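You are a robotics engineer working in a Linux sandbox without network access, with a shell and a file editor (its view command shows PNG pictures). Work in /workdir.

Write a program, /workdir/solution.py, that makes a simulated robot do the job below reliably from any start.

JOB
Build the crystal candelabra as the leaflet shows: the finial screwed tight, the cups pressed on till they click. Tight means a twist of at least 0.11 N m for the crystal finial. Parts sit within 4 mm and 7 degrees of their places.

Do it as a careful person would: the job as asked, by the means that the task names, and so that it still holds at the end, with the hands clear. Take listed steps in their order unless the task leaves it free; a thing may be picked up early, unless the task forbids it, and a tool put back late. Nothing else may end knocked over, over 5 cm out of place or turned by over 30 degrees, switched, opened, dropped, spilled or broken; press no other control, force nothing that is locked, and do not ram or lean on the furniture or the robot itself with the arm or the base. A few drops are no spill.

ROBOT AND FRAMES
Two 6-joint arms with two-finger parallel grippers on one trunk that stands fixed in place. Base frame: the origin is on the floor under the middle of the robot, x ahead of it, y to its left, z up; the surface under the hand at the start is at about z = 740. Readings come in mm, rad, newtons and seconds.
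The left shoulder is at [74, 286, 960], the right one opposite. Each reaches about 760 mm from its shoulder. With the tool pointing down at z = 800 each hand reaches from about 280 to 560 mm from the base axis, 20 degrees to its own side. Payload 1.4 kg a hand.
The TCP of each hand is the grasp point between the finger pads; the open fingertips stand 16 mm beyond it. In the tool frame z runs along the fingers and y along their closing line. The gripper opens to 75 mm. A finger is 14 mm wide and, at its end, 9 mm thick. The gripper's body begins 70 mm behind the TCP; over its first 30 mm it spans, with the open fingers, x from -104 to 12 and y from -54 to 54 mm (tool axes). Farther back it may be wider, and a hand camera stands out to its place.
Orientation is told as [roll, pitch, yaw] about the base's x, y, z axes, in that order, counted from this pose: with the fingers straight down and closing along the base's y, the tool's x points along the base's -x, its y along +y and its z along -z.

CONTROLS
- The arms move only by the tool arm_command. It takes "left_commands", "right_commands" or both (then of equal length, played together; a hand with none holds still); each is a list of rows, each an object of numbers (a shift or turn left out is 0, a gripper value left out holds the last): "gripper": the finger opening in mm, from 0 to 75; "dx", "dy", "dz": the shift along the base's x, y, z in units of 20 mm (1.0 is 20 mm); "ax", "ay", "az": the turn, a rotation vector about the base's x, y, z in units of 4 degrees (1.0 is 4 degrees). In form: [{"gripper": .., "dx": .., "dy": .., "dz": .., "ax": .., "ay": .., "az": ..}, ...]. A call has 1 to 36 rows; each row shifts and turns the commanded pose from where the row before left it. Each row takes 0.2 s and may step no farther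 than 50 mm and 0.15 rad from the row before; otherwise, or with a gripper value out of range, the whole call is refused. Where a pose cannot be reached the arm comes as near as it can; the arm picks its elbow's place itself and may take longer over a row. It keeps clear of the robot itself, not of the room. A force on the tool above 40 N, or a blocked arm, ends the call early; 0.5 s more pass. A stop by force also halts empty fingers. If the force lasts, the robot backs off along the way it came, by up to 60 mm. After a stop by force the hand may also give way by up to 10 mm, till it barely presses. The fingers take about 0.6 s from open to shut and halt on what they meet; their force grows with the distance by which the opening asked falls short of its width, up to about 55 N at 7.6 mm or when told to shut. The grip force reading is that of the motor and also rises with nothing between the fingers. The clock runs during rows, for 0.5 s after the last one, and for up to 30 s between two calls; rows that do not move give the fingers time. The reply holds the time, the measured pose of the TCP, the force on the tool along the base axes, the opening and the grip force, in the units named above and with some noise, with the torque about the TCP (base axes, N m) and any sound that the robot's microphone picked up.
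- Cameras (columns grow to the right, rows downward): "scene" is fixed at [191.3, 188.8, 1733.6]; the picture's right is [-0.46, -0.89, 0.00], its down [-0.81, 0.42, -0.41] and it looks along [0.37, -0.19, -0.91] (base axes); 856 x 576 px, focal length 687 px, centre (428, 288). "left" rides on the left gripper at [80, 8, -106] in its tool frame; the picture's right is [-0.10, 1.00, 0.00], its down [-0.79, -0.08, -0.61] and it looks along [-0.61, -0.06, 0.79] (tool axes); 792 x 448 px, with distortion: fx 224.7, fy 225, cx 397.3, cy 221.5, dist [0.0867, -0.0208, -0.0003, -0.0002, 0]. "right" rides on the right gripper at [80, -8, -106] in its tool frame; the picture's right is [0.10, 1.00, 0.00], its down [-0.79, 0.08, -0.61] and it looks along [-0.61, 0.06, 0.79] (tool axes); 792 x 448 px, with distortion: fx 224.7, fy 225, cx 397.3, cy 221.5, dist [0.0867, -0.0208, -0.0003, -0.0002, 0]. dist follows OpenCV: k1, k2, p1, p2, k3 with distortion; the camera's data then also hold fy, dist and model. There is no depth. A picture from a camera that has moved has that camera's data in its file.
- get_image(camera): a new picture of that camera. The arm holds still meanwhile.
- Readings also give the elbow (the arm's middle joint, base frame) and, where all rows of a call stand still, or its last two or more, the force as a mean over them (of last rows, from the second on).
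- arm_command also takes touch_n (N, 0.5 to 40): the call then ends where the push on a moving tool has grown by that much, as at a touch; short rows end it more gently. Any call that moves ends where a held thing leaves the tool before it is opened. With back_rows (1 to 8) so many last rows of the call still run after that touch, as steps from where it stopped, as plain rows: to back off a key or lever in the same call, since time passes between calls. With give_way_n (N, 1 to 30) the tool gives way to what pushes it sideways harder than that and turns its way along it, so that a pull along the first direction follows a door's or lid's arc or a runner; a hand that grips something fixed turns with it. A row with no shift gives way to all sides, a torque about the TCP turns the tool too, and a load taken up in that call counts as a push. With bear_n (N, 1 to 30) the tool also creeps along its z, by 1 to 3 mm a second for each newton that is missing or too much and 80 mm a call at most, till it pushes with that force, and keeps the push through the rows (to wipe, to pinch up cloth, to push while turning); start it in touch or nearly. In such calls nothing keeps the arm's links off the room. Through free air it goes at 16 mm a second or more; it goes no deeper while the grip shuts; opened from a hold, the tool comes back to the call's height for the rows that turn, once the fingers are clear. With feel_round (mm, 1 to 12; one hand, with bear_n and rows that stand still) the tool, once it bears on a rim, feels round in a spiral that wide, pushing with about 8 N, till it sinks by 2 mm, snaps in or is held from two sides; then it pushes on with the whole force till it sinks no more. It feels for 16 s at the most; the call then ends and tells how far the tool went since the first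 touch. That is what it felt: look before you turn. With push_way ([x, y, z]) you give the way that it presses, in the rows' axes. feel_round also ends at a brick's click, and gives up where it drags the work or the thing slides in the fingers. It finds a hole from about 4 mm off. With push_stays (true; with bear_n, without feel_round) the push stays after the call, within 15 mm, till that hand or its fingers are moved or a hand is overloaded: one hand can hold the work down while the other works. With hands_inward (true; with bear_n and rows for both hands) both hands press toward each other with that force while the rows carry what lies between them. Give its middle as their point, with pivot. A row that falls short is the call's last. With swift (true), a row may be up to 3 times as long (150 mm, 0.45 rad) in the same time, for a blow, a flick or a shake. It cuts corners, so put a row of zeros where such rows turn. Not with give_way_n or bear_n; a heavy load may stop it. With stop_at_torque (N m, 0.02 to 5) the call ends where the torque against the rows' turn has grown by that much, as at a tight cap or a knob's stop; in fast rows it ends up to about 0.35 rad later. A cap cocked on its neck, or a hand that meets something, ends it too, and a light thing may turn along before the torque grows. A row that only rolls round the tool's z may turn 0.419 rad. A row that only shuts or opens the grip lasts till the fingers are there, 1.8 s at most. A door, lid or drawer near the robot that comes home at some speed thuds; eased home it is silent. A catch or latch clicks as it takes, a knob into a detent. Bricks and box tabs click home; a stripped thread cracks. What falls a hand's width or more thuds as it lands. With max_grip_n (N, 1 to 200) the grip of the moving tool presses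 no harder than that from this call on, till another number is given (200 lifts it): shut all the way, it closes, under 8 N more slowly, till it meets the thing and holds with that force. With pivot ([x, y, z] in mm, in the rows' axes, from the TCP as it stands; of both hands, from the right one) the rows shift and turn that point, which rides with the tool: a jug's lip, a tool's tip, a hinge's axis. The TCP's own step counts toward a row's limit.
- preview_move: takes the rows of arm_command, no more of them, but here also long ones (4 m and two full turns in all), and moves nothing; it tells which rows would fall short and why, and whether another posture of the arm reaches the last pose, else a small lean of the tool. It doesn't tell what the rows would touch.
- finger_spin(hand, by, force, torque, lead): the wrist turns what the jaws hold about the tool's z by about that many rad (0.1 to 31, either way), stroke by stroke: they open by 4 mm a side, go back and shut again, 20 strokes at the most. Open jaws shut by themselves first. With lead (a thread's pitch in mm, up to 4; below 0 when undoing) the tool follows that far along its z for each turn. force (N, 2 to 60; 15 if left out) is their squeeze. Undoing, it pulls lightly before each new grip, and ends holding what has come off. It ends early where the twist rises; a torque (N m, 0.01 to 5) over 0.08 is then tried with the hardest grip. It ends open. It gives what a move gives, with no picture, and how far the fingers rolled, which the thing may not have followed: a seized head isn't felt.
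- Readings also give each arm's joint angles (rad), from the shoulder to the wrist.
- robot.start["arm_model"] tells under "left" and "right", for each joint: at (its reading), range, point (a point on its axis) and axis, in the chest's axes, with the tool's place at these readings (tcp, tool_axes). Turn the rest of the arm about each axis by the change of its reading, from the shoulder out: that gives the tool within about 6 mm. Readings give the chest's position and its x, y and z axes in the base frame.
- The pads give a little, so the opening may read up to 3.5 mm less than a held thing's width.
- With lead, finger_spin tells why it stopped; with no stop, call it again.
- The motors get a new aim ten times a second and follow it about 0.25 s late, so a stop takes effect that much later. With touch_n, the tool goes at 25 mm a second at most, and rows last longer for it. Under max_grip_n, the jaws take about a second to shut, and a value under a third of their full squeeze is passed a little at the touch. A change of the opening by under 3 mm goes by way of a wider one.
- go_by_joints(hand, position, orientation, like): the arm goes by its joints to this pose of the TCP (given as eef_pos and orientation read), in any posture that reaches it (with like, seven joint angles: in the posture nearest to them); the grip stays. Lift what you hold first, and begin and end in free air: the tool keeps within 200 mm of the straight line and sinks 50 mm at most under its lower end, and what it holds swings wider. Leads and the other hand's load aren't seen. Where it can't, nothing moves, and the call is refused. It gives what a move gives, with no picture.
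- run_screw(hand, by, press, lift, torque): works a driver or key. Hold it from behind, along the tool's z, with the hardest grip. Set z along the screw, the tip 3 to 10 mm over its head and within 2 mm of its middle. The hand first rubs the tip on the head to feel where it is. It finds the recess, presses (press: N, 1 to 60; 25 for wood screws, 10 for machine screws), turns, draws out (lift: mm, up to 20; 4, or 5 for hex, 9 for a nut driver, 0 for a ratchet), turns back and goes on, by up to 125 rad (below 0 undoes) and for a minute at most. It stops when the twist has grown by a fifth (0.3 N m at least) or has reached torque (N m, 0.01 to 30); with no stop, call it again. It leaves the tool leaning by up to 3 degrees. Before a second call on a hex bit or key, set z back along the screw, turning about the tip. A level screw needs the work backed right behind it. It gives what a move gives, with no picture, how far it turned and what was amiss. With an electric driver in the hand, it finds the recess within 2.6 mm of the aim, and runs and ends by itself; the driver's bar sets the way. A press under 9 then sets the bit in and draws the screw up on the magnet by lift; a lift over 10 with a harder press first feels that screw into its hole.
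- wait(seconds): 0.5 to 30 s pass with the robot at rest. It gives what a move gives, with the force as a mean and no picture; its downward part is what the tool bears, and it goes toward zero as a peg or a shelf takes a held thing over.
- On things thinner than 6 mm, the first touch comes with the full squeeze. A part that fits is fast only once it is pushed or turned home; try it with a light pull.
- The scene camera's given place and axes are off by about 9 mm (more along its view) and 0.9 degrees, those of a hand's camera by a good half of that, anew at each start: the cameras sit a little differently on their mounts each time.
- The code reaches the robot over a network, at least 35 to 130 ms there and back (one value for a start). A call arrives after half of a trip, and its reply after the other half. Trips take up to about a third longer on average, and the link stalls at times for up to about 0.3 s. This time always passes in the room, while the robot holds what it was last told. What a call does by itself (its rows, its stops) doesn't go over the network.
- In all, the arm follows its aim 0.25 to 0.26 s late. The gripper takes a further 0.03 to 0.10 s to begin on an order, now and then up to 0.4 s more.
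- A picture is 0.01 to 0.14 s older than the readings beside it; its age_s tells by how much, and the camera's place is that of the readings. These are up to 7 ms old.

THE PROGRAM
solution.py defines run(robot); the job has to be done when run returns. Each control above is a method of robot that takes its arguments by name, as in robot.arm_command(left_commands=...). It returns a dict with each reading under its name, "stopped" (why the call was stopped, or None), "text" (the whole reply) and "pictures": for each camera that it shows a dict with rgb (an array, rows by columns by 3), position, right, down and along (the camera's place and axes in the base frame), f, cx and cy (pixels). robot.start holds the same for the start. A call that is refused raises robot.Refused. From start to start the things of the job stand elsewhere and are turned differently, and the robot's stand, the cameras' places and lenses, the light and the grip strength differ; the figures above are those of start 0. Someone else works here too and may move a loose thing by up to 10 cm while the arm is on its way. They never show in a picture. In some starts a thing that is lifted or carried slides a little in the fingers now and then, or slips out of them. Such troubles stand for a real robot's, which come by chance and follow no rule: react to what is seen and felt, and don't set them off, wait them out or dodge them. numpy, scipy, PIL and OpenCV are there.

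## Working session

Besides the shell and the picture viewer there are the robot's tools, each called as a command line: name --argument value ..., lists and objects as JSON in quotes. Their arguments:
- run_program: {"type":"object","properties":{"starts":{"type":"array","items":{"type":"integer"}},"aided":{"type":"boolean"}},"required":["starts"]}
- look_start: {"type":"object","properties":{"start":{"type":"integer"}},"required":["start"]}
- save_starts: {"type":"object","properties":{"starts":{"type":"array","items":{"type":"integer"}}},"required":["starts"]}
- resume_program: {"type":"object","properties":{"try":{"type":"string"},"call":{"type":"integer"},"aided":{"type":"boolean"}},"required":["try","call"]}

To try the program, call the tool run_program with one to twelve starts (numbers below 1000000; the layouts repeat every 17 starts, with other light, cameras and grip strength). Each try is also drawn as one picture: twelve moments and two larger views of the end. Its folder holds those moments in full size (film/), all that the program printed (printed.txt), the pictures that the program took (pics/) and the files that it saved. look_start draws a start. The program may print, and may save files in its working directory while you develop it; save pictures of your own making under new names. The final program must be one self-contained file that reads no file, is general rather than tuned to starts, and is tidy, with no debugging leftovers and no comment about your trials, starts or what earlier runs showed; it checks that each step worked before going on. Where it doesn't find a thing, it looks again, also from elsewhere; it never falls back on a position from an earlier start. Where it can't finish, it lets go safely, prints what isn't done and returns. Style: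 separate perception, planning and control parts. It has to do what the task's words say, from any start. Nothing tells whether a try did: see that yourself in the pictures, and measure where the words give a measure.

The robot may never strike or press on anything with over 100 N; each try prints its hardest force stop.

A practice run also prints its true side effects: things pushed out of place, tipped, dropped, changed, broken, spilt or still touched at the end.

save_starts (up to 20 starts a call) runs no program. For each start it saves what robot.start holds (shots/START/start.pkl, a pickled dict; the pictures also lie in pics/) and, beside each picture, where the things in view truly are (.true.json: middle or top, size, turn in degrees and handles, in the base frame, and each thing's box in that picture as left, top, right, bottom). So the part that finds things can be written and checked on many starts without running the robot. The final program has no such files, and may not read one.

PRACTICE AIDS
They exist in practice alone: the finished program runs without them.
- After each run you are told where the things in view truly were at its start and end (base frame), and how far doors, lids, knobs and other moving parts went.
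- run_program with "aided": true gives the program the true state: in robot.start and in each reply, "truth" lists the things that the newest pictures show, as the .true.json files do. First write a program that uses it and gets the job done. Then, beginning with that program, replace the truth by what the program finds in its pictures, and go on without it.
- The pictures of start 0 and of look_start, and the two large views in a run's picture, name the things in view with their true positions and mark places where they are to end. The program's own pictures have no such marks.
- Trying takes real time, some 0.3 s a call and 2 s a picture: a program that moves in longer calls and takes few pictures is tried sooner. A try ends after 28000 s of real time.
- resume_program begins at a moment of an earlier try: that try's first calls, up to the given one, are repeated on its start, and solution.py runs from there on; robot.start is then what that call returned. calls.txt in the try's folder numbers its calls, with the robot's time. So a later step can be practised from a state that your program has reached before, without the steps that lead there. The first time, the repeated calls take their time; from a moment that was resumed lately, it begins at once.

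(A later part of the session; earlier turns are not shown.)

```bash
cd /workdir && cat src/60_control.py src/70_job.py
```

```text
# ========================================================================== control


class Resistance(Trouble):
    """A turn has ended at the torque that was asked for."""


class Link:
    """The robot, its latest readings, and whether it has heard a click.

    Near misses counts how often it has held an arm back from its trunk or its other arm.
    """

    def __init__(self, robot):
        self.robot, self.readings = robot, robot.start
        self.clicked, self.near_misses = False, 0

    def _take(self, reply):
        self.readings = reply
        self.near_misses += 'would meet' in reply['text']
        self.clicked |= any(line.startswith('heard') and ('snap' in line or 'click' in line)
                            for line in reply['text'].split('\n'))

    def command(self, **arguments):
        """Returns why the move ended early or fell short, if it did."""
        try:
            self._take(self.robot.arm_command(**arguments))
        except self.robot.Refused as refusal:
            raise Trouble(f'the robot refused a move: {refusal}')
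        short = [line for line in self.readings['text'].split('\n') if 'out of reach' in line]
        return self.readings['stopped'] or ' '.join(short)

    def wait(self, seconds):
        self._take(self.robot.wait(seconds=seconds))

    def picture(self, camera):
        return self.robot.get_image(camera=camera)['pictures'][camera]


class Arm:
    """One arm. It takes true poses in the scene's frame and allows for its own errors.

    Tried lists the poses at which it has been sent to grip something.
    """

    MAX_ROWS, ROW_KEYS = 36, ('dx', 'dy', 'dz', 'ax', 'ay', 'az')
    ROW_UNITS = np.repeat([20, 4 * DEG], 3)
    STIFFNESS = np.array([80.0, 80, 80, 10, 10, 10])
    FRICTION_LAG = np.array([3.5, 8.5, 7, 10, 3, 3]) / 1000

    def __init__(self, link, side):
        self.link, self.side = link, side
        self.chain = Chain(link.readings, side)
        self.shoulder = self.chain.points[0]
        self.deviation = Deviation(self.chain)
        self.aim, self.lead, self.tried = self.reading, np.zeros(6), []
        picture = link.readings['pictures'][side]
        axes = turn(rotvec_of(np.array([picture[key] for key in ('right', 'down', 'along')]).T))
        self.gripper = Gripper(side, self.reading, pose(picture['position'], axes))

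    def read(self, name):
        return np.array(self.link.readings[f'{self.side}_{name}'], float)

    @property
    def reading(self):
        return pose(self.read('eef_pos'),
                    Rotation.from_euler('xyz', self.read('orientation')).as_matrix() @ FINGERS_DOWN)

    @property
    def angles(self):
        return self.read('joint angles')[self.chain.used]

    @property
    def width(self):
        return float(self.read('width'))

    def refresh(self):
        self.gripper.world = stepped(self.reading, self.deviation.at(self.angles)[0])
        self.gripper.open_to(self.width)

    def doubt(self):
        return 1.5 * self.deviation.at(self.angles)[1] + freedom(0.7, 0.15, 0.15)

    def learn(self):
        """Takes the gripper's present pose as what a picture has shown."""
        self.deviation.learn(self.angles, difference(self.gripper.world, self.reading),
                             self.gripper.doubt)

    def forget(self):
        self.deviation = Deviation(self.chain)

    def _solve(self, hand):
        """The reading and the joint angles at which the hand truly has that pose."""
        angles = self.angles
        for _ in range(2):
            reading = stepped(hand, -self.deviation.at(angles)[0])
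            solved = self.chain.solve(reading, angles)
            if solved is None:
                return reading, None
            angles = solved
        return stepped(hand, -self.deviation.at(angles)[0]), angles

    def posture(self, hand):
        """The joint angles at which the hand has about that pose; None if it is out of reach."""
        reading = stepped(hand, -difference(self.gripper.world, self.reading))
        return self.chain.solve(reading, self.angles)

    def skin(self, hand, opening=None):
        """Points on the hand and the forearm, with the hand in that pose."""
        points = place(hand, self.gripper.skin(self.width if opening is None else opening))
        angles = self._solve(hand)[1]
        if angles is None:
            return points
        elbow, wrist = self.chain.forward(angles)[2][2:4]
        return np.vstack([points, tube(elbow, wrist, 50).skin()])

    def _joint_step(self, angles, change):
        return difference(self.chain.forward(angles + change)[0], self.chain.forward(angles)[0])

    def _windup(self, angles, push):
        """How far the joints' aims must lead for the hand to push straight down with that force."""
        return -push / 1000 * self.chain.forward(angles)[1][2] / self.STIFFNESS

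    def spring(self, push):
        """The step by which the aim must lead for the hand to push down with that force."""
        return self._joint_step(self.angles, self._windup(self.angles, push))

    def _track_play(self, last_steps, motion):
        """Keeps up with how far each joint's aim leads it, and with the flanks of the backlash."""
        jacobian, deviation = self.chain.forward(self.angles)[1], self.deviation
        for change in np.linalg.solve(jacobian, last_steps.T).T:
            self.lead = np.clip(self.lead + change, -self.FRICTION_LAG, self.FRICTION_LAG)
        if np.linalg.norm(motion[:3]) < 12 and np.linalg.norm(motion[3:]) < 2 * DEG:
            change = np.linalg.solve(jacobian[:3, :3], motion[:3])
            deviation.flanks = np.clip(deviation.flanks + change / deviation.BACKLASH, -1, 1)
        else:
            deviation.flanks = (self.lead / self.FRICTION_LAG)[:3]

    def play(self, aims, grip=None, **options):
        """Sends one row for each aim."""
        while aims:
            batch, aims = aims[:self.MAX_ROWS], aims[self.MAX_ROWS:]
            steps = np.array([difference(b, a) for a, b in zip([self.aim] + batch, batch)])
            rows = [dict(zip(self.ROW_KEYS, row)) for row in (steps / self.ROW_UNITS).tolist()]
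            if grip is not None:
                rows[0]['gripper'] = float(np.clip(grip, 0, FULL_OPENING))
            before = self.reading
            stopped = self.link.command(**{f'{self.side}_commands': rows}, **options)
            self._track_play(steps[-4:], difference(self.reading, before))
            self.aim = self.reading if stopped else batch[-1]
            self.refresh()
            if stopped:
                raise (Resistance if 'torque grew' in stopped else Trouble)(
                    f'the {self.side} hand stopped: {stopped}')

    def move(self, poses, pace=30.0, grip=None, push=0.0, corners=False, **options):
        """Goes through the poses by at most pace a row, aiming ahead by what friction holds back.

        Push is the downward force to exert on the way. With corners, it halts at each pose.
        """
        aims, before = [self.aim], self.angles
        for hand in poses:
            reading, angles = self._solve(hand)
            if angles is not None:
                lag = np.clip(angles - before, -self.FRICTION_LAG, self.FRICTION_LAG)
                lead = self._joint_step(angles, lag + self._windup(angles, push))
                reading = stepped(reading, lead)
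                before = angles
            aims += aims[-1:] * (corners and len(aims) > 1) + between(aims[-1], reading, pace)
        if len(aims) > 3:
            aims.insert(-1, stepped(aims[-2], 0.7 * difference(aims[-1], aims[-2])))
            aims.insert(1, stepped(aims[0], 0.3 * difference(aims[1], aims[0])))
        self.play(aims[1:], grip, **options)

    def _stiff_rates(self, body):
        """How a body that rides on the hand shifts with each of the arm's three stiff joints."""
        jacobian = self.chain.forward(self.angles)[1][:, :3]
        return jacobian[:3] + np.cross(jacobian[3:].T, body.position - self.gripper.position).T

    def inch(self, body, shift, pace=8.0, boldness=0.6):
        """Shifts such a body a little, taking up that share of the joints' play on the way."""
        rates = self._stiff_rates(body)
        change = np.linalg.solve(rates, shift)
        worthwhile = np.abs(change) * np.linalg.norm(rates, axis=0) > 0.3
        change += boldness * worthwhile * (np.sign(change) * self.FRICTION_LAG[:3] - self.lead[:3])
        goal = stepped(self.aim, self._joint_step(self.angles, np.r_[change, 0, 0, 0]))
        self.play(between(self.aim, goal, pace) + [goal])

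    def steer(self, body, goal, sideways, upwards=1.5):
        """Lets such a body glide down until it is that near the goal, working against friction.

        A joint that has overshot takes up less of its play the next time.
        """
        origin = self.aim[:3, 3] + goal - body.position
        boldness, ways = np.full(3, 0.6), np.zeros(3)
        for _ in range(16):
            error = goal - body.position
            if np.linalg.norm(error[:2]) < sideways and abs(error[2]) < upwards:
                return
            if np.linalg.norm(self.aim[:3, 3] + error - origin) > 22:
                break
            rise = max(error[2], -3) if abs(error[2]) > upwards else min(error[2], 0)
            shift = np.r_[error[:2], rise]
            way = np.sign(np.linalg.solve(self._stiff_rates(body), shift))
            boldness[way * ways < 0] *= 0.6
            self.inch(body, shift, boldness=boldness)
            ways = way
        if np.linalg.norm((goal - body.position) / (sideways, sideways, upwards)) > 2.5:
            raise Trouble(f'the {self.side} hand does not get to its place')

    def set_grip(self, width, **options):
        self.play([self.aim], width, **options)
class Wrench:
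    """A hand that turns the finial clockwise on its seat, in strokes from one yaw to another.

    Height is how far the finial is reckoned to be above its place.
    """

    OPENING, SNUG_TORQUE, PART_STROKE = FINIAL.width + 14, 0.13, 20 * DEG

    def __init__(self, arm, seat, tilt, height, low, high):
        self.arm, self.seat, self.tilt, self.low, self.high = arm, seat, tilt, low, high
        self.height = float(np.clip(height - 1, 1, THREAD_LENGTH))

    @property
    def yaw(self):
        yaw = yaw_and_tilt(inverse(self.seat.frame()) @ self.arm.gripper.world)[0]
        middle = (self.low + self.high) / 2
        return middle + wrapped(yaw - middle)

    def pose(self, yaw):
        return self.seat.frame(self.height) @ grip_on(FINIAL, yaw, self.tilt)

    def _sweep(self, end, **options):
        yaws = np.linspace(self.yaw, end, int(abs(end - self.yaw) / 0.135) + 2)[1:]
        self.arm.move([self.pose(yaw) for yaw in yaws], 43, **options)

    def regrip(self, squeeze):
        self.arm.set_grip(self.OPENING)
        self._sweep(self.high)
        self.arm.set_grip(0, max_grip_n=squeeze)
        if abs(self.arm.width - FINIAL.width) > 5:
            raise Trouble(f'the fingers closed to {self.arm.width} mm on the finial')

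    def _make_room(self, angle, squeeze):
        if self.yaw - angle < self.low:
            self.regrip(squeeze)

    def run_down(self):
        """Makes whole strokes until the finial is near its place. The first two press a little."""
        pushes = itertools.chain([2.0, 2.0], itertools.repeat(0.0))
        while self.height > 1.0:
            self._make_room(self.PART_STROKE, 25)
            self.height -= THREAD_PITCH * (self.yaw - self.low) / (2 * np.pi)
            self._sweep(self.low, push=next(pushes))

    def feel_on(self):
        """Makes part of a stroke. Returns whether the finial began to resist."""
        self._make_room(self.PART_STROKE / 2, 25)
        try:
            self._sweep(max(self.low, self.yaw - self.PART_STROKE), stop_at_torque=self.SNUG_TORQUE)
        except Resistance:
            return True
        return False

    def force_on(self, angle, squeeze):
        """Turns on by the angle, about the axis as the hand feels it."""
        self._make_room(angle, squeeze)
        aim = self.arm.aim
        axis = self.seat.point() + aim[:3, 3] - self.arm.gripper.position
        self.arm.play(between(aim, turned(aim, -UP * angle, axis), 20))


class Handler:
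    """Moves the hands about the scene: to look, to take a part and to set it down again."""

    def __init__(self, robot):
        self.link = Link(robot)
        self.arms = [Arm(self.link, side) for side in ('left', 'right')]
        self.scene = Scene(self.link, self.arms)
        self.worker, self.tours = self.arms[0], 0

    def other(self, arm):
        return next(other for other in self.arms if other is not arm)

    def held_by(self, arm):
        return next((thing for thing in self.scene.things if thing.parent is arm.gripper), None)

    def space(self, arm, opening=None, leave=()):
        """The room that the hand has with the other arm where it is now."""
        other = self.other(arm)
        return Space(self.scene, arm, opening, leave, other.skin(other.gripper.world))

    def travel(self, arm, goal, grip=None, ask_way=True):
        """Moves the hand through free air, once the other one has made way if need be."""
        if grip is None and (np.abs(difference(goal, arm.gripper.world)) < freedom(9, 2, 2)).all():
            return
        try:
            way = choose_route(self.space(arm, max(grip or 0, arm.width)), goal)
        except Trouble:
            if not ask_way:
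                raise
            self.park(self.other(arm), ask_way=False)
            way = choose_route(self.space(arm, max(grip or 0, arm.width)), goal)
        part = self.held_by(arm)
        arm.move(way, 26 if part else 40, grip, -part.kind.weight if part else 0, corners=True)

    def park(self, arm, ask_way=True):
        self.travel(arm, park_pose(arm), ask_way=ask_way)

    def approach(self, arm, poses, grip=None):
        """Goes to the first of the poses, with the other hand clear of them all."""
        space = self.space(arm, grip, leave=self.scene.things)
        if not all(space.is_roomy(hand) for hand in poses):
            self.park(self.other(arm))
        self.travel(arm, poses[0], grip)

    def watch(self, worker, poses, opening, points, ask_way=False):
        """Sends the other hand to where its camera sees the points."""
        watcher = self.other(worker)
        hand = choose_watch_pose(self.scene, watcher, worker, poses, opening, points)
        self.travel(watcher, hand, FULL_OPENING if watcher.width < 70 else None, ask_way)

    def get_bearings(self):
        """Calibrates the cameras on the fingers and finds the mat, if need be from other places."""
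        pictures = self.link.readings['pictures']
        for attempt in range(4):
            views = [View(pictures[arm.side], arm.gripper.camera) for arm in self.arms]
            fits = [calibrate_mount(arm.gripper, [view]) for arm, view in zip(self.arms, views)]
            if min(fits) > 0.5 - 0.05 * attempt and self.scene.find_mat(views):
< truncated lines 331-378 >
...g = part.kind, abs(part.world[2, 2]) < 0.97
        sight = unit(kind.middle(part.world) - arm.gripper.camera.position)
        if part.parent is None and sight[2] > -0.37:
            self.watch(arm, taking.poses, taking.opening, place(part.world, kind.skin[::8]))
            arms = self.arms
        slack = freedom(4, 0, 6 if lying else 3 if kind.yaw_period else 0,
                        lift=3 if part.parent in (self.scene.foot, self.scene.crown) else 0)
        guesses = None
        if part.parent is None and len(kind.rests) > 1 and part in self.scene.upset:
            guesses = {part: topplings_of(part)}
        outlines = self.scene.look(arms, {part: slack}, (16, 8, 3), guesses)
        self.confirm(outlines, [self.scene.crown] if self.scene.foot in part.lineage() else [])
        self.confirm(outlines, [part], least=1)

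    def plan_taking(self, parts):
        """A way to take one of the parts. Where there is none, their places are doubted."""
        taking = choose_taking(self.scene, parts)
        if taking is None:
            for part in parts:
                self.scene.lose(part)
            raise Trouble(f'no hand can take the {parts[0].name}')
        return taking

    def close_on(self, arm, part, rough=False):
        """Shuts the fingers, which stand round the part. In a rough hold any width will do."""
        arm.set_grip(0, max_grip_n=part.kind.squeeze)
        if arm.width < 3 or not (rough or abs(arm.width - part.kind.width) < 5):
            self.scene.lose(part)
            raise Trouble(f'the fingers closed to {arm.width} mm on the {part.name}')
        held = inverse(arm.gripper.world) @ part.world
        part.rest_on(arm.gripper, held if rough else centred(held, part.kind))

    def grasp(self, taking):
        """Brings a hand to a part and closes it."""
        arm, part = taking.arm, taking.part
        self.worker = arm
        arm.tried.append(taking.poses[-1])
        self.approach(arm, taking.poses, taking.opening)
        self.locate(taking)
        if part.kind in BEADS and taking.frame[:3, 2] @ part.world[:3, 2] < 0:
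            part.world = part.kind.flipped(part.world)
        if np.linalg.norm(difference(part.world, taking.frame) * np.repeat([1, 40], 3)) > 12:
            raise Trouble(f'the {part.name} has been moved')
        grip = part.world @ taking.grip
        arm.move([shifted(grip, 35 * taking.way_out), raised(grip, 6)], 14)
        arm.steer(arm.gripper, grip[:3, 3], 1.8, 1.8)
        self.close_on(arm, part, taking.rough)

    def pick_up(self, taking):
        """Lifts a part. One that could only be nipped is set down again in the open."""
        arm, part = taking.arm, taking.part
        lift = (25 + part.kind.sunk * (part.parent is not None)) / max(taking.way_out[2], 0.5)
        self.grasp(taking)
        arm.move([shifted(arm.gripper.world, taking.way_out * lift)], 10, push=-part.kind.weight)
        if taking.rough:
            self.set_down(arm)
        elif self.observe(part, 2.5, [arm]) < 0:
            raise Trouble(f'the {part.name} is not seen in the hand')

    def set_down(self, arm):
        """Puts what the hand holds on the mat. It is sought anew, for it may settle either way."""
        part = self.held_by(arm)
        if part is None:
            return
        high, low = choose_set_down(self.scene, arm, part)
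        self.approach(arm, [high, low])
        self.observe(part, 2.5, [arm])
        low = raised(low, max(0, self.scene.level + 1 - part.kind.lowest(low @ part.local)))
        arm.move([low], 8, push=-part.kind.weight)
        arm.set_grip(part.kind.width + 12)
        self.scene.lose(part)
        arm.move([drawn_back(low, 45)], 16)

    def has_clicked(self, part, seat):
        near = np.linalg.norm(part.position - seat.point()) < 12
        return part.kind is CUP and near and self.link.clicked

    def withdraw(self, seat):
        """Gets the working hand clear after a step has failed, with its part if it still has it."""
        arm = self.worker
        self.link.wait(0.5)
        arm.refresh()
        part = self.held_by(arm)
        if part and self.has_clicked(part, seat):
            self.scene.assign(part, seat)
            part.fixed = True
        elif part and arm.width > 0.4 * part.kind.width:
            rise = seat.depth + HOVER - seat.height_of(part)
            if rise > 0 and np.hypot(*unplace(seat.frame(), part.position)[:2]) < 15:
                arm.move([raised(arm.gripper.world, rise)], 8, push=-part.kind.weight)
            return
        elif part:
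            self.scene.lose(part)
        if arm.width < seat.kind.width + 8:
            arm.set_grip(seat.kind.width + 12)
        space = self.space(arm)
        if space.clearance(arm.gripper.world) < 15 or space.height(arm.gripper.world) < 35:
            self.back_off(arm)

    def back_off(self, arm):
        """Draws the hand out of the work. Where it is stopped, it takes the next best way."""
        for hand in retreats(self.space(arm)):
            try:
                arm.move([hand], 16)
                return
            except Trouble as trouble:
                print(f'While backing off: {trouble}.')


# ========================================================================== the job


class Builder(Handler):
    """Takes the leaflet's steps one by one, checks each, and tries again what did not work."""

    TRIES_A_STEP, TRIES_IN_ALL = 9, 70

    def __init__(self, robot):
        super().__init__(robot)
        self.seat = self.scene.seats[0]

    def build(self):
        """Fills the seats in their order. The mat is looked over before and once more after."""
        self.get_bearings()
        failures = 0
        for _ in range(self.TRIES_IN_ALL):
            try:
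                if failures:
                    self.recover(failures)
                elif not self.tours or not self.scene.unfinished():
                    self.search()
                if not self.scene.unfinished():
                    return
                self.seat = self.scene.unfinished()[0]
                self.complete(self.seat)
                failures = 0
            except Trouble as trouble:
                print(f'A step did not work: {trouble}.')
                failures += 1
                if failures == self.TRIES_A_STEP:
                    break
        raise Impasse('too many steps did not work')

    def recover(self, failures):
        """Clears up after a failed step. After several, the part is taken afresh."""
        self.withdraw(self.seat)
        if failures % 4 == 0:
            self.set_down(self.worker)
        if self.scene.missing or failures % 3 == 0:
            self.search()

    def complete(self, seat):
        """Brings a part to the seat, unless one sits there loosely, and makes it fast."""
        if seat.bearer not in self.scene.things:
            raise Impasse(f'the {seat.bearer.name} is not found')
        part, self.link.clicked = self.scene.occupant(seat), False
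        if part:
            self.set_down(self.worker)
            self.grasp(self.plan_taking([part]))
        else:
            part = self.fetch(seat)
            self.link.clicked = False
            self.align(self.worker, part, seat)
            if self.scene.unfinished()[0].kind is not seat.kind:
                raise Trouble(f'the {self.scene.unfinished()[0].kind.name} is out of place')
            self.enter(self.worker, part, seat)
        finish = {CUP: self.press, FINIAL: self.tighten}.get(seat.kind, self.slide)
        finish(self.worker, part, seat)
        self.let_go(self.worker, part, seat)

    def spares(self, kind):
        """The loose parts of the kind. If a search finds none, one may be mistaken for another."""
        if not self.scene.spares(kind):
            self.search()
        if not self.scene.spares(kind):
            self.scene.reconsider()
            self.search()
        if not self.scene.spares(kind):
            raise Impasse(f'no {kind.name} is found')
        return self.scene.spares(kind)

    def fetch(self, seat):
        """Carries a part over the seat. One that is held amiss is set down and taken anew."""
        for _ in range(5):
            if not self.held_by(self.worker):
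                self.pick_up(self.plan_taking(self.spares(seat.kind)))
            arm, part, poses = self.worker, self.held_by(self.worker), None
            if part and part.kind is seat.kind:
                space = seating_space(self.scene, arm, part, seat)
                poses = choose_seating(space, seat, inverse(part.local))[1]
            if poses:
                mouth = np.array([seat.point(seat.depth + height) + 8 * heading(angle)
                                  for height in np.linspace(-10, 25, 8) for angle in range(6)])
                passed = [poses[0], *poses[-2:], arm.gripper.world]
                self.watch(arm, passed, part.kind.width + 12, mouth, ask_way=True)
                self.travel(arm, poses[0])
                return part
            self.set_down(arm)
            self.search()
        raise Trouble(f'no grip on the {seat.kind.name} suits its place')

    def align(self, arm, part, seat):
        """Brings the part that the hand holds to just over where it enters its seat."""
        if self.observe(part, 2.5) < 1:
            raise Trouble(f'the {part.name} is not seen in the hand')
        goal = carrying(arm.gripper.world, part, seat.frame(seat.depth + 13))
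        arm.move([goal], 8, push=-part.kind.weight)
        arm.steer(part, seat.point(seat.depth + 7), 2, 2.5)
        if self.observe(part, 1) < 1:
            raise Trouble(f'the {part.name} is not seen in the hand')

    def enter(self, arm, part, seat):
        """Lowers the part into the mouth of its seat. On the rim, it lightly feels round."""
        arm.steer(part, seat.point(seat.depth + 3), 0.6, 2.2)
        offsets = [np.zeros(3)] * 8 + [(1.4 + 0.08 * k) * heading(0.55 * k) for k in range(20)]
        for k, offset in enumerate(offsets):
            sideways = (seat.point(seat.depth) + offset - part.position) * (1, 1, 0)
            arm.inch(part, sideways - 3 * UP * (k < 6), boldness=0.5)
            if seat.height_of(part) < seat.depth - 3.5 or self.has_clicked(part, seat):
                return
        raise Trouble(f'the {part.name} does not enter')

    def slide(self, arm, part, seat):
        """Lowers the part that has entered its seat as far as the hand can go along."""
        low, start = release_height(seat, inverse(part.local)), seat.height_of(part)
        for height in np.linspace(start, low, int(np.ceil(max(start - low, 1) / 32)) + 1)[1:]:
            goal = carrying(arm.gripper.world, part, seat.frame(height))
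            arm.move([goal], 7, push=-part.kind.weight)
            if seat.height_of(part) > height + 9:
                break

    def press(self, arm, part, seat):
        """Presses a cup on its pin until it clicks. Between tries it settles in open fingers."""
        for _ in range(2):
            rest = arm.aim
            for push in (3, 6, 9):
                arm.play(between(arm.aim, stepped(rest, arm.spring(push)), 8))
                if self.link.clicked and push > 5:
                    break
            arm.play(between(arm.aim, rest, 14))
            if self.link.clicked:
                part.fixed = True
                return
            arm.set_grip(CUP.width + 7)
            part.rest_on(seat.bearer, raised(seat.local, 1.5))
            self.close_on(arm, part)
        raise Trouble('the cup does not click')

    def tighten(self, arm, part, seat):
        """Turns the finial down stroke by stroke, until the whole candelabra turns along.

        The felt holds the foot with about twice the twist that the finial needs. A hand that lies
        too flat to turn the finial leaves it loose on the rod, to be taken anew.
        """
        tilt, height = yaw_and_tilt(inverse(part.local))[1], seat.height_of(part)
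        if tilt > 52 * DEG:
            part.rest_on(seat.bearer, raised(seat.local, THREAD_LENGTH))
            return
        self.scene.assign(part, seat)
        space = Space(self.scene, arm, Wrench.OPENING, [part])
        wrench = Wrench(arm, seat, tilt, height, *stroke_range(space, seat, tilt))
        poses = [wrench.pose(yaw) for yaw in np.linspace(wrench.low, wrench.high, 13)]
        self.watch(arm, poses, Wrench.OPENING, place(self.scene.crown.world, CROWN.skin[::40]))
        wrench.run_down()
        for _ in range(int(2 * np.pi * (THREAD_LENGTH + 1) / THREAD_PITCH / Wrench.PART_STROKE)):
            resists = wrench.feel_on()
            if (self.crown_turn(arm) > 2.5 * DEG or resists) and self.cinch(wrench):
                part.fixed = True
                return
        raise Trouble('the finial does not get tight')

    def crown_turn(self, worker):
        """Has the other hand look how far the crown has turned clockwise since it was last seen."""
        foot, crown, before = self.scene.foot, self.scene.crown, self.scene.crown.local
        guesses = [before @ upright(0, 0, 0, -yaw * DEG) for yaw in (8, 16, 24)]
        loose = {foot: freedom(2, 0.25, lift=0), crown: freedom(0.3, 0.3, 4)}
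        self.scene.look([self.other(worker)], loose, guesses={crown: guesses})
        return wrapped(yaw_of(before) - yaw_of(crown.local), CROWN.yaw_period)

    def cinch(self, wrench):
        """Turns on in small steps with a firm grip. Tells whether the crown has gone along."""
        wrench.regrip(40)
        self.crown_turn(wrench.arm)
        twist = 0.0
        for _ in range(15):
            wrench.force_on(3.5 * DEG, 40)
            twist += self.crown_turn(wrench.arm)
            if twist > 3.5 * DEG:
                return True
        return False

    def let_go(self, arm, part, seat):
        arm.set_grip(part.kind.width + 12)
        self.scene.assign(part, seat)
        arm.move([drawn_back(arm.gripper.world, 45)], 16)
        if self.observe(part, 1.5) < 1 and not part.fixed:
            self.scene.lose(part)
            raise Trouble(f'the {part.name} is not seen in its place')

    def stand_down(self):
        """Lets go of whatever a hand still has, and takes both hands clear of the work."""
        if self.scene.mat is None:
            return
        steps = [(self.park, self.worker), (self.park, self.other(self.worker))]
        if self.scene.unfinished():
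            steps = [(self.withdraw, self.seat), (self.set_down, self.worker)] + steps
        for step, argument in steps:
            try:
                step(argument)
            except Trouble as trouble:
                print(f'While clearing away: {trouble}.')


def run(robot):
    builder = Builder(robot)
    try:
        builder.build()
    except Impasse as impasse:
        print(f'Stopping: {impasse}.')
    builder.stand_down()
    left = [seat.kind.name for seat in builder.scene.unfinished()]
    print('Not done: ' + ', '.join(left) + '.' if left else 'The candelabra is built.')
```

```bash
cd /workdir && cat src/38_scene.py; cat stage.py
```

```text
def is_held(thing):
    return isinstance(thing.parent, Gripper)


def crowded(body, things):
    """Whether one of the things takes up the room of this one."""
    for thing in things:
        x, y, z = unplace(body.world, place(thing.world, thing.kind.skin)).T
        within = np.hypot(x, y) < min(body.kind.radius, 60) - 5
        if (within & (z > 2) & (z < body.kind.height - 2)).any():
            return True
    return False


class Trouble(Exception):
    """A step did not work. The message says what was seen or felt."""


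class Impasse(Exception):
    """There is no way on."""


class Scene:
    """What is known of the mat and the things on it, kept up to date from the hand cameras.

    Missing things are those whose place is not known. Upset ones have been lost at some time.
    """

    SEEN, SURELY_SEEN = 0.3, 0.45

    def __init__(self, link, arms):
        self.link, self.arms, self.mat = link, arms, None
        self.kit = [kind.body(np.eye(4)) for kind in (FOOT, RACK) + LEAFLET_ORDER
                    for _ in range(kind.count)]
        self.foot, self.rack, self.crown = (
            next(thing for thing in self.kit if thing.kind is kind) for kind in (FOOT, RACK, CROWN))
        self.seats, self.holes = leaflet_seats(self.foot, self.crown), rack_holes(self.rack)
        self.missing, self.upset, self.refuted = list(self.kit), set(), []

    @property
    def things(self):
        """The things whose places are known."""
        missing = set(self.missing)
        return [thing for thing in self.kit if missing.isdisjoint(thing.lineage())]

    @property
    def level(self):
        return self.mat.position[2]

    def ground(self, points):
        """The height of the mat or the table under each of the points."""
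        beside = (np.abs(unplace(self.mat.world, points)[:, :2]) > MAT_SIZE / 2 + 2).any(axis=1)
        return self.level - MAT_THICKNESS * beside

    def occupant(self, seat):
        for thing in self.kit:
            if thing.kind is seat.kind and thing.parent is seat.bearer:
                if np.linalg.norm(thing.position - seat.point()) < 20:
                    return thing
        return None

    def is_finished(self, seat):
        """Whether the seat has its part, made fast if it can be.

        The crown must also stand square, as long as no finial keeps it from being turned.
        """
        part = self.occupant(seat)
        if part is self.crown and not any(thing.kind is FINIAL and thing.parent is self.foot
                                          for thing in self.kit):
            return abs(wrapped(yaw_of(part.local) - yaw_of(seat.local), CROWN.yaw_period)) < 4 * DEG
        return part is not None and (part.fixed or seat.kind not in (FINIAL, CUP))

    def unfinished(self):
        """The unfinished seats in the leaflet's order, and within a step from far to near."""
        seats = [seat for seat in self.seats if not self.is_finished(seat)]
        return sorted(seats, key=lambda seat: (LEAFLET_ORDER.index(seat.kind),
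                                               -np.linalg.norm(seat.point()[:2])))

    def seat_for(self, part):
        return next(seat for seat in self.unfinished() if seat.kind is part.kind)

    def spares(self, kind):
        return [thing for thing in self.things
                if thing.kind is kind and thing.parent in (None, self.rack)]

    def hands(self):
        return [piece for arm in self.arms for piece in arm.gripper.pieces]

    def views(self, arms):
        return [View(self.link.picture(arm.side), arm.gripper.camera) for arm in arms]

    def find_mat(self, views):
        """Fixes the common frame by the mat, as both hands see it."""
        rough = rough_mat(views, TABLE_HEIGHT)
        if rough is None:
            return False
        guesses = [arm.gripper.world for arm in self.arms]
        results = []
        for nudge in ((0, 0), (25, 0), (-25, 0), (0, 30), (0, -30)):
            mat = Body('mat', MAT, rough @ pose((*nudge, 0)))
            for arm, guess in zip(self.arms, guesses):
                arm.gripper.world = guess
            loose = {mat: freedom(60, 0, 8, lift=12),
                     **{arm.gripper: freedom(6, 3, 3) for arm in self.arms}}
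            outlines = fit(views, [mat], loose, (50, 30, 16, 8, 3), self.hands())
            results.append((min(outline.support(mat)[0] for outline in outlines), mat,
                            [(arm.gripper.world, arm.gripper.doubt) for arm in self.arms]))
            if results[-1][0] > 0.55:
                break
        support, mat, hands = max(results, key=first)
        for arm, guess, (frame, doubt) in zip(self.arms, guesses, hands):
            arm.gripper.world, arm.gripper.doubt = (frame if support > self.SEEN else guess), doubt
            if support > self.SEEN:
                arm.learn()
        self.mat = mat if support > self.SEEN else None
        return self.mat is not None

    def look(self, arms, loose=None, reaches=(10, 5, 3), guesses=None):
        """Takes a picture with each arm, and fits the hands and the loose things to them.

        Guesses lists, for some of the loose things, other poses on their bearers to start from.
        """
        loose, guesses, views = loose or {}, guesses or {}, self.views(arms)
        adrift = {*guesses, *(arm.gripper for arm in self.arms),
                  *(body for body, slack in loose.items() if slack[0] > 2)}
        unsure = [thing for thing in self.things if adrift.intersection(thing.lineage())]
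        steady = [thing for thing in self.things if thing not in unsure]
        for arm, view in zip(arms, views):
            register(arm, view, self.mat, steady, self.hands() + unsure)
        hands = {arm.gripper: arm.doubt() for arm in arms}
        for _ in range(2):
            for body, frames in guesses.items():
                others = self.hands() + [thing for thing in self.things if thing is not body]
                choose_guess(views, body, [body.local] + frames, loose[body], others)
            outlines = fit(views, [self.mat] + self.things, hands | loose, reaches, self.hands())
            gone = [thing for thing in self.things
                    if thing.parent is None and verdict(outlines, thing) < 0]
            astray = verdict(outlines, self.mat) < 0
            if astray or not [thing for thing in gone if self.follow(views, thing)]:
                break
        for arm, outline in zip(arms, outlines):
            if is_anchored(outline, self.mat):
                arm.learn()
            arm.refresh()
        return outlines

    def follow(self, views, thing):
        """Looks round its old place for a thing that may have been moved. Tells if it is found."""
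        if lean_of(thing.world) > 10 * DEG:
            return False
        others = [other for other in self.things if thing not in other.lineage()]
        floor = pose(thing.position, self.mat.world[:3, :3])
        found = self.strewn(views, thing.kind, [0], floor, (125, 125), others + self.hands())
        for score, body in sorted(found, key=first, reverse=True):
            if score > self.SURELY_SEEN and not crowded(body, others):
                before, slack = thing.local, freedom(1, 0, bool(thing.kind.yaw_period), lift=0)
                self.adopt(thing, body)
                choose_guess(views, thing, [before, thing.local], slack, others + self.hands())
                return True
        return False

    def snapshot(self, arm):
        """A view from where the arm is now, that stays valid when the arm has moved on."""
        view = self.look([arm])[0].view
        view.camera = Body('camera', world=view.camera.world)
        view.covers = [Body(piece.name, piece.solids, piece.world) for piece in self.hands()
                       if piece is not arm.gripper.camera]
        return view

    def strewn(self, views, kind, leans, floor, area, others):
        """Bodies of the kind that may lie within an area about the floor's origin, with scores.

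        Upright ones are favoured, and so is the rack, which its load hides in part.
        """
        blinds = [blind_spots(view, others) for view in views]
        places = grid(kind, floor, area)
        places[:, 2] = self.ground(places)
        return [(score + 0.03 * (lean == 0) + 0.06 * (kind is RACK), body) for lean in leans
                for score, body in candidates(views, blinds, kind, places, others, lean)]

    def seated(self, views, seat):
        """A body in the seat, after its score."""
        body = seat.kind.body(seat.frame())
        body.rest_on(seat.bearer)
        yaws = np.arange(0, seat.kind.yaw_period or 1e-6, 10 * DEG)
        guesses = [body.local @ upright(0, 0, 0, yaw) for yaw in yaws]
        slack = freedom(0.7, 0.7, 5 * (len(yaws) > 1), lift=3 if seat in self.seats else 0.3)
        return choose_guess(views, body, guesses, slack, self.things), body

    def take_stock(self, views, least, fallen):
        """Checks the loose things against the views, and seeks those that are missing.

        A find needs the least score. Only with fallen are things sought that are not upright.
        """
        if self.rack in self.things:
            self.follow(views, self.rack)
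        for thing in self.kit:
            threaded = thing.kind in BEADS and thing.parent is self.foot
            if thing in self.things and not (thing.fixed or threaded or is_held(thing)):
                others = [other for other in self.things if other is not thing]
                outlines = fit(views, [thing], {thing: freedom(1, lift=0)}, (4, 3), others)
                if verdict(outlines, thing) and mean_support(outlines, thing) < self.SEEN:
                    self.lose(thing)
        for group in ((FOOT,), (RACK,), (CROWN,), (DROP, CANDLE), BEADS + (FINIAL, CUP)):
            found = []
            for kind in {thing.kind for thing in self.missing if thing.kind in group}:
                found += [self.seated(views, seat) for seat in self.vacancies(kind)]
                if fallen or not kind.sunk:
                    found += self.strewn(views, kind, kind.rests if fallen else [0], self.mat.world,
                                         MAT_SIZE / 2 + (110 if fallen else 40), self.things)
            found = [(score - self.discredit(body), body) for score, body in found]
            for score, body in sorted(found, key=first, reverse=True):
                thing = next((thing for thing in self.missing if thing.kind is body.kind), None)
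                if thing and score > least and (body.parent or not crowded(body, self.things)):
                    self.adopt(thing, body)

    def vacancies(self, kind):
        """The empty holes for the kind, and its empty seats if the work has got as far as them."""
        due = self.unfinished()
        reached = LEAFLET_ORDER[:LEAFLET_ORDER.index(due[0].kind) + 1] if due else LEAFLET_ORDER
        return [seat for seat in self.holes + (self.seats if kind in reached else [])
                if seat.kind is kind and seat.bearer in self.things and not self.occupant(seat)]

    def discredit(self, body):
        """What counts against a find: that a closer look has shown nothing there before, or that
        it lies on the pale table, where the mat's edge looks like that of a part.
        """
        refusals = sum(kind is body.kind and alike(kind, frame, body.world)
                       for kind, frame in self.refuted)
        return 0.08 * (refusals + (self.ground([body.kind.middle(body.world)])[0] < self.level))

    def adopt(self, thing, body):
        """Takes the body that was found for the thing, turned no more than its shape asks for.

        The round foot keeps the mat's axes.
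        """
        yaws = np.arange(0, 2 * np.pi, thing.kind.yaw_period or 2 * np.pi)
        frame = min((body.world @ upright(0, 0, 0, yaw) for yaw in yaws),
                    key=lambda frame: np.linalg.norm(difference(frame, thing.world)[3:]))
        thing.parent = body.parent
        thing.world = pose(body.position, (self.mat.world if thing is self.foot else frame)[:3, :3])
        if thing in self.missing:
            self.missing.remove(thing)

    def assign(self, part, seat):
        """Takes the part to be sitting in the seat from now on."""
        if part.parent is not seat.bearer:
            yaw = yaw_of(inverse(seat.frame()) @ part.world)
            part.rest_on(seat.bearer, seat.local @ upright(0, 0, 0, yaw))

    def lose(self, thing):
        """Gives up what is known of the thing's place, so that it is sought anew."""
        if not is_held(thing):
            self.refuted.append((thing.kind, thing.world))
        thing.rest_on(None)
        self.upset.add(thing)
        if thing not in self.missing:
            self.missing.append(thing)

    def reconsider(self):
        """Gives up what has been concluded about the parts that went astray on the mat."""
        for thing in self.things:
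            if thing in self.upset and thing.parent is None and len(thing.kind.rests) > 1:
                self.lose(thing)
        self.refuted.clear()
# practice only: the robot itself first puts some parts close to the foot
from devhook import *
def stage(b,kind,lying,rng,used):
    sc=b.scene; part=min(sc.spares(kind),key=lambda t:np.linalg.norm(t.position[:2]))
    b.seat=sc.seat_for(part); b.pick_up(b.plan_taking([part])); arm=b.worker
    held=yaw_and_tilt(inverse(part.local))[1]; sp=Space(sc,arm,kind.width+10,[part])
    for k in range(6000):
        if k%60==0: r=rng.uniform(78,102); a=(rng.uniform(-125,-88) if rng.uniform()<.6 else rng.uniform(-215,-125))*DEG
        spot=sc.foot.position+heading(a)*r; spot[2]=sc.level
        if any(np.linalg.norm(spot-u)<75 for u in used): continue
        yaw=bearing(arm,spot)+rng.uniform(-108,108)*DEG
        tilt=max(held-90*DEG,-36*DEG) if lying else held
        hand=pose(rotation=tool_axes(yaw,tilt)); hand=shifted(hand,spot-kind.middle(hand@part.local))
        hand=raised(hand,(0,0,10,22)[k%60//15]+sc.level+1.5-min(kind.lowest(hand@part.local),place(hand,FINGERTIPS)[:,2].min()))
        pts=place(hand@part.local,kind.skin)
        if np.hypot(*(pts-sc.foot.position)[:,:2].T).min()<63: continue
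        if awkwardness(arm,hand)<2 and sp.strain([raised(hand,55),hand,drawn_back(hand,45)])<5: break
    else:
        say('no staging for',kind.name); b.set_down(arm); return
    b.approach(arm,[raised(hand,55),hand]); b.observe(part,2.5,[arm])
    arm.move([hand],8); arm.set_grip(kind.width+10); sc.lose(part); arm.move([drawn_back(hand,45)],16)
    used.append(spot); say('STAGED',kind.name,spot[:2],'lying' if lying else 'upright')
def staged_run(robot):
    rng=np.random.default_rng(int(abs(np.sum(robot.start['left_eef_pos'])*1000+np.sum(robot.start['pictures']['left']['rgb'][::9,::9]))))
    b=Builder(robot); b.get_bearings(); b.search(); used=[]
    todo=[(CUP,rng.uniform()<.4),[(DROP,True),(CANDLE,True),(FINIAL,rng.uniform()<.5),(DROP,True)][rng.integers(4)]]
    for kind,lying in todo:
        try: stage(b,kind,lying,rng,used)
        except Trouble as t: say('staging trouble',t); b.withdraw(b.seat); b.set_down(b.worker)
    b.search(); Builder.get_bearings=lambda self:None
    for arm in b.arms: arm.tried=[]
    # forget the staged parts once more when the crown is on, as after a fall
    inner=Builder.complete; state={'done':False}
    def complete(self,seat):
        if seat.kind is FINIAL and not state['done']:
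            state['done']=True
            for t in b.scene.things:
                if t.parent is None and t.kind in (CUP,DROP,CANDLE,FINIAL) and np.linalg.norm(t.position-b.scene.foot.position)<135: b.scene.lose(t); b.scene.refuted.pop()
            b.search()
        inner(self,seat)
    Builder.complete=complete
    try: b.build()
    except Impasse as i: say(f'Stopping: {i}.')
    b.stand_down()
    left=[s.kind.name for s in b.scene.unfinished()]; say('Not done: '+', '.join(left) if left else 'The candelabra is built.')

def mixed_run(robot):
    rng=np.random.default_rng(int(abs(np.sum(robot.start['left_eef_pos'])*1000+np.sum(robot.start['pictures']['left']['rgb'][::9,::9]))))
    b=Builder(robot); b.get_bearings(); b.search(); used=[]
    kind,lying=[(CUP,False),(CUP,True),(CUP,True),(DROP,True),(CANDLE,True),(FINIAL,True)][rng.integers(6)]
    try: stage(b,kind,lying,rng,used)
    except Trouble as t: say('staging trouble',t); b.withdraw(b.seat); b.set_down(b.worker)
    b.search(); Builder.get_bearings=lambda self:None
    for arm in b.arms: arm.tried=[]
    kinds=[BALL,SPACER,BARREL,FINIAL,FINIAL,DROP,DROP,CUP,CUP,CANDLE,CANDLE]
    falls={kinds[i]:[None]*int(rng.integers(kinds[i].count))+[float(rng.uniform(.15,.9))] for i in rng.choice(len(kinds),2,replace=False)}
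    say('falls',{k.name:v for k,v in falls.items()}); arm_falls(falls)
    inner=Builder.complete; state={'turn':rng.uniform(7,40)*rng.choice([-1,1])*DEG*(rng.uniform()<.5)}
    def complete(self,seat):
        if seat.kind is CROWN and state['turn']:
            was=seat.local; seat.local=was@upright(0,0,0,state['turn'])
            try: inner(self,seat)
            finally: seat.local=was
            say('CROWN SET ASKEW by',round(state['turn']/DEG)); state['turn']=0; return
        inner(self,seat)
    Builder.complete=complete
    try: b.build()
    except Impasse as i: say(f'Stopping: {i}.')
    b.stand_down()
    left=[s.kind.name for s in b.scene.unfinished()]; say('Not done: '+', '.join(left) if left else 'The candelabra is built.')
```

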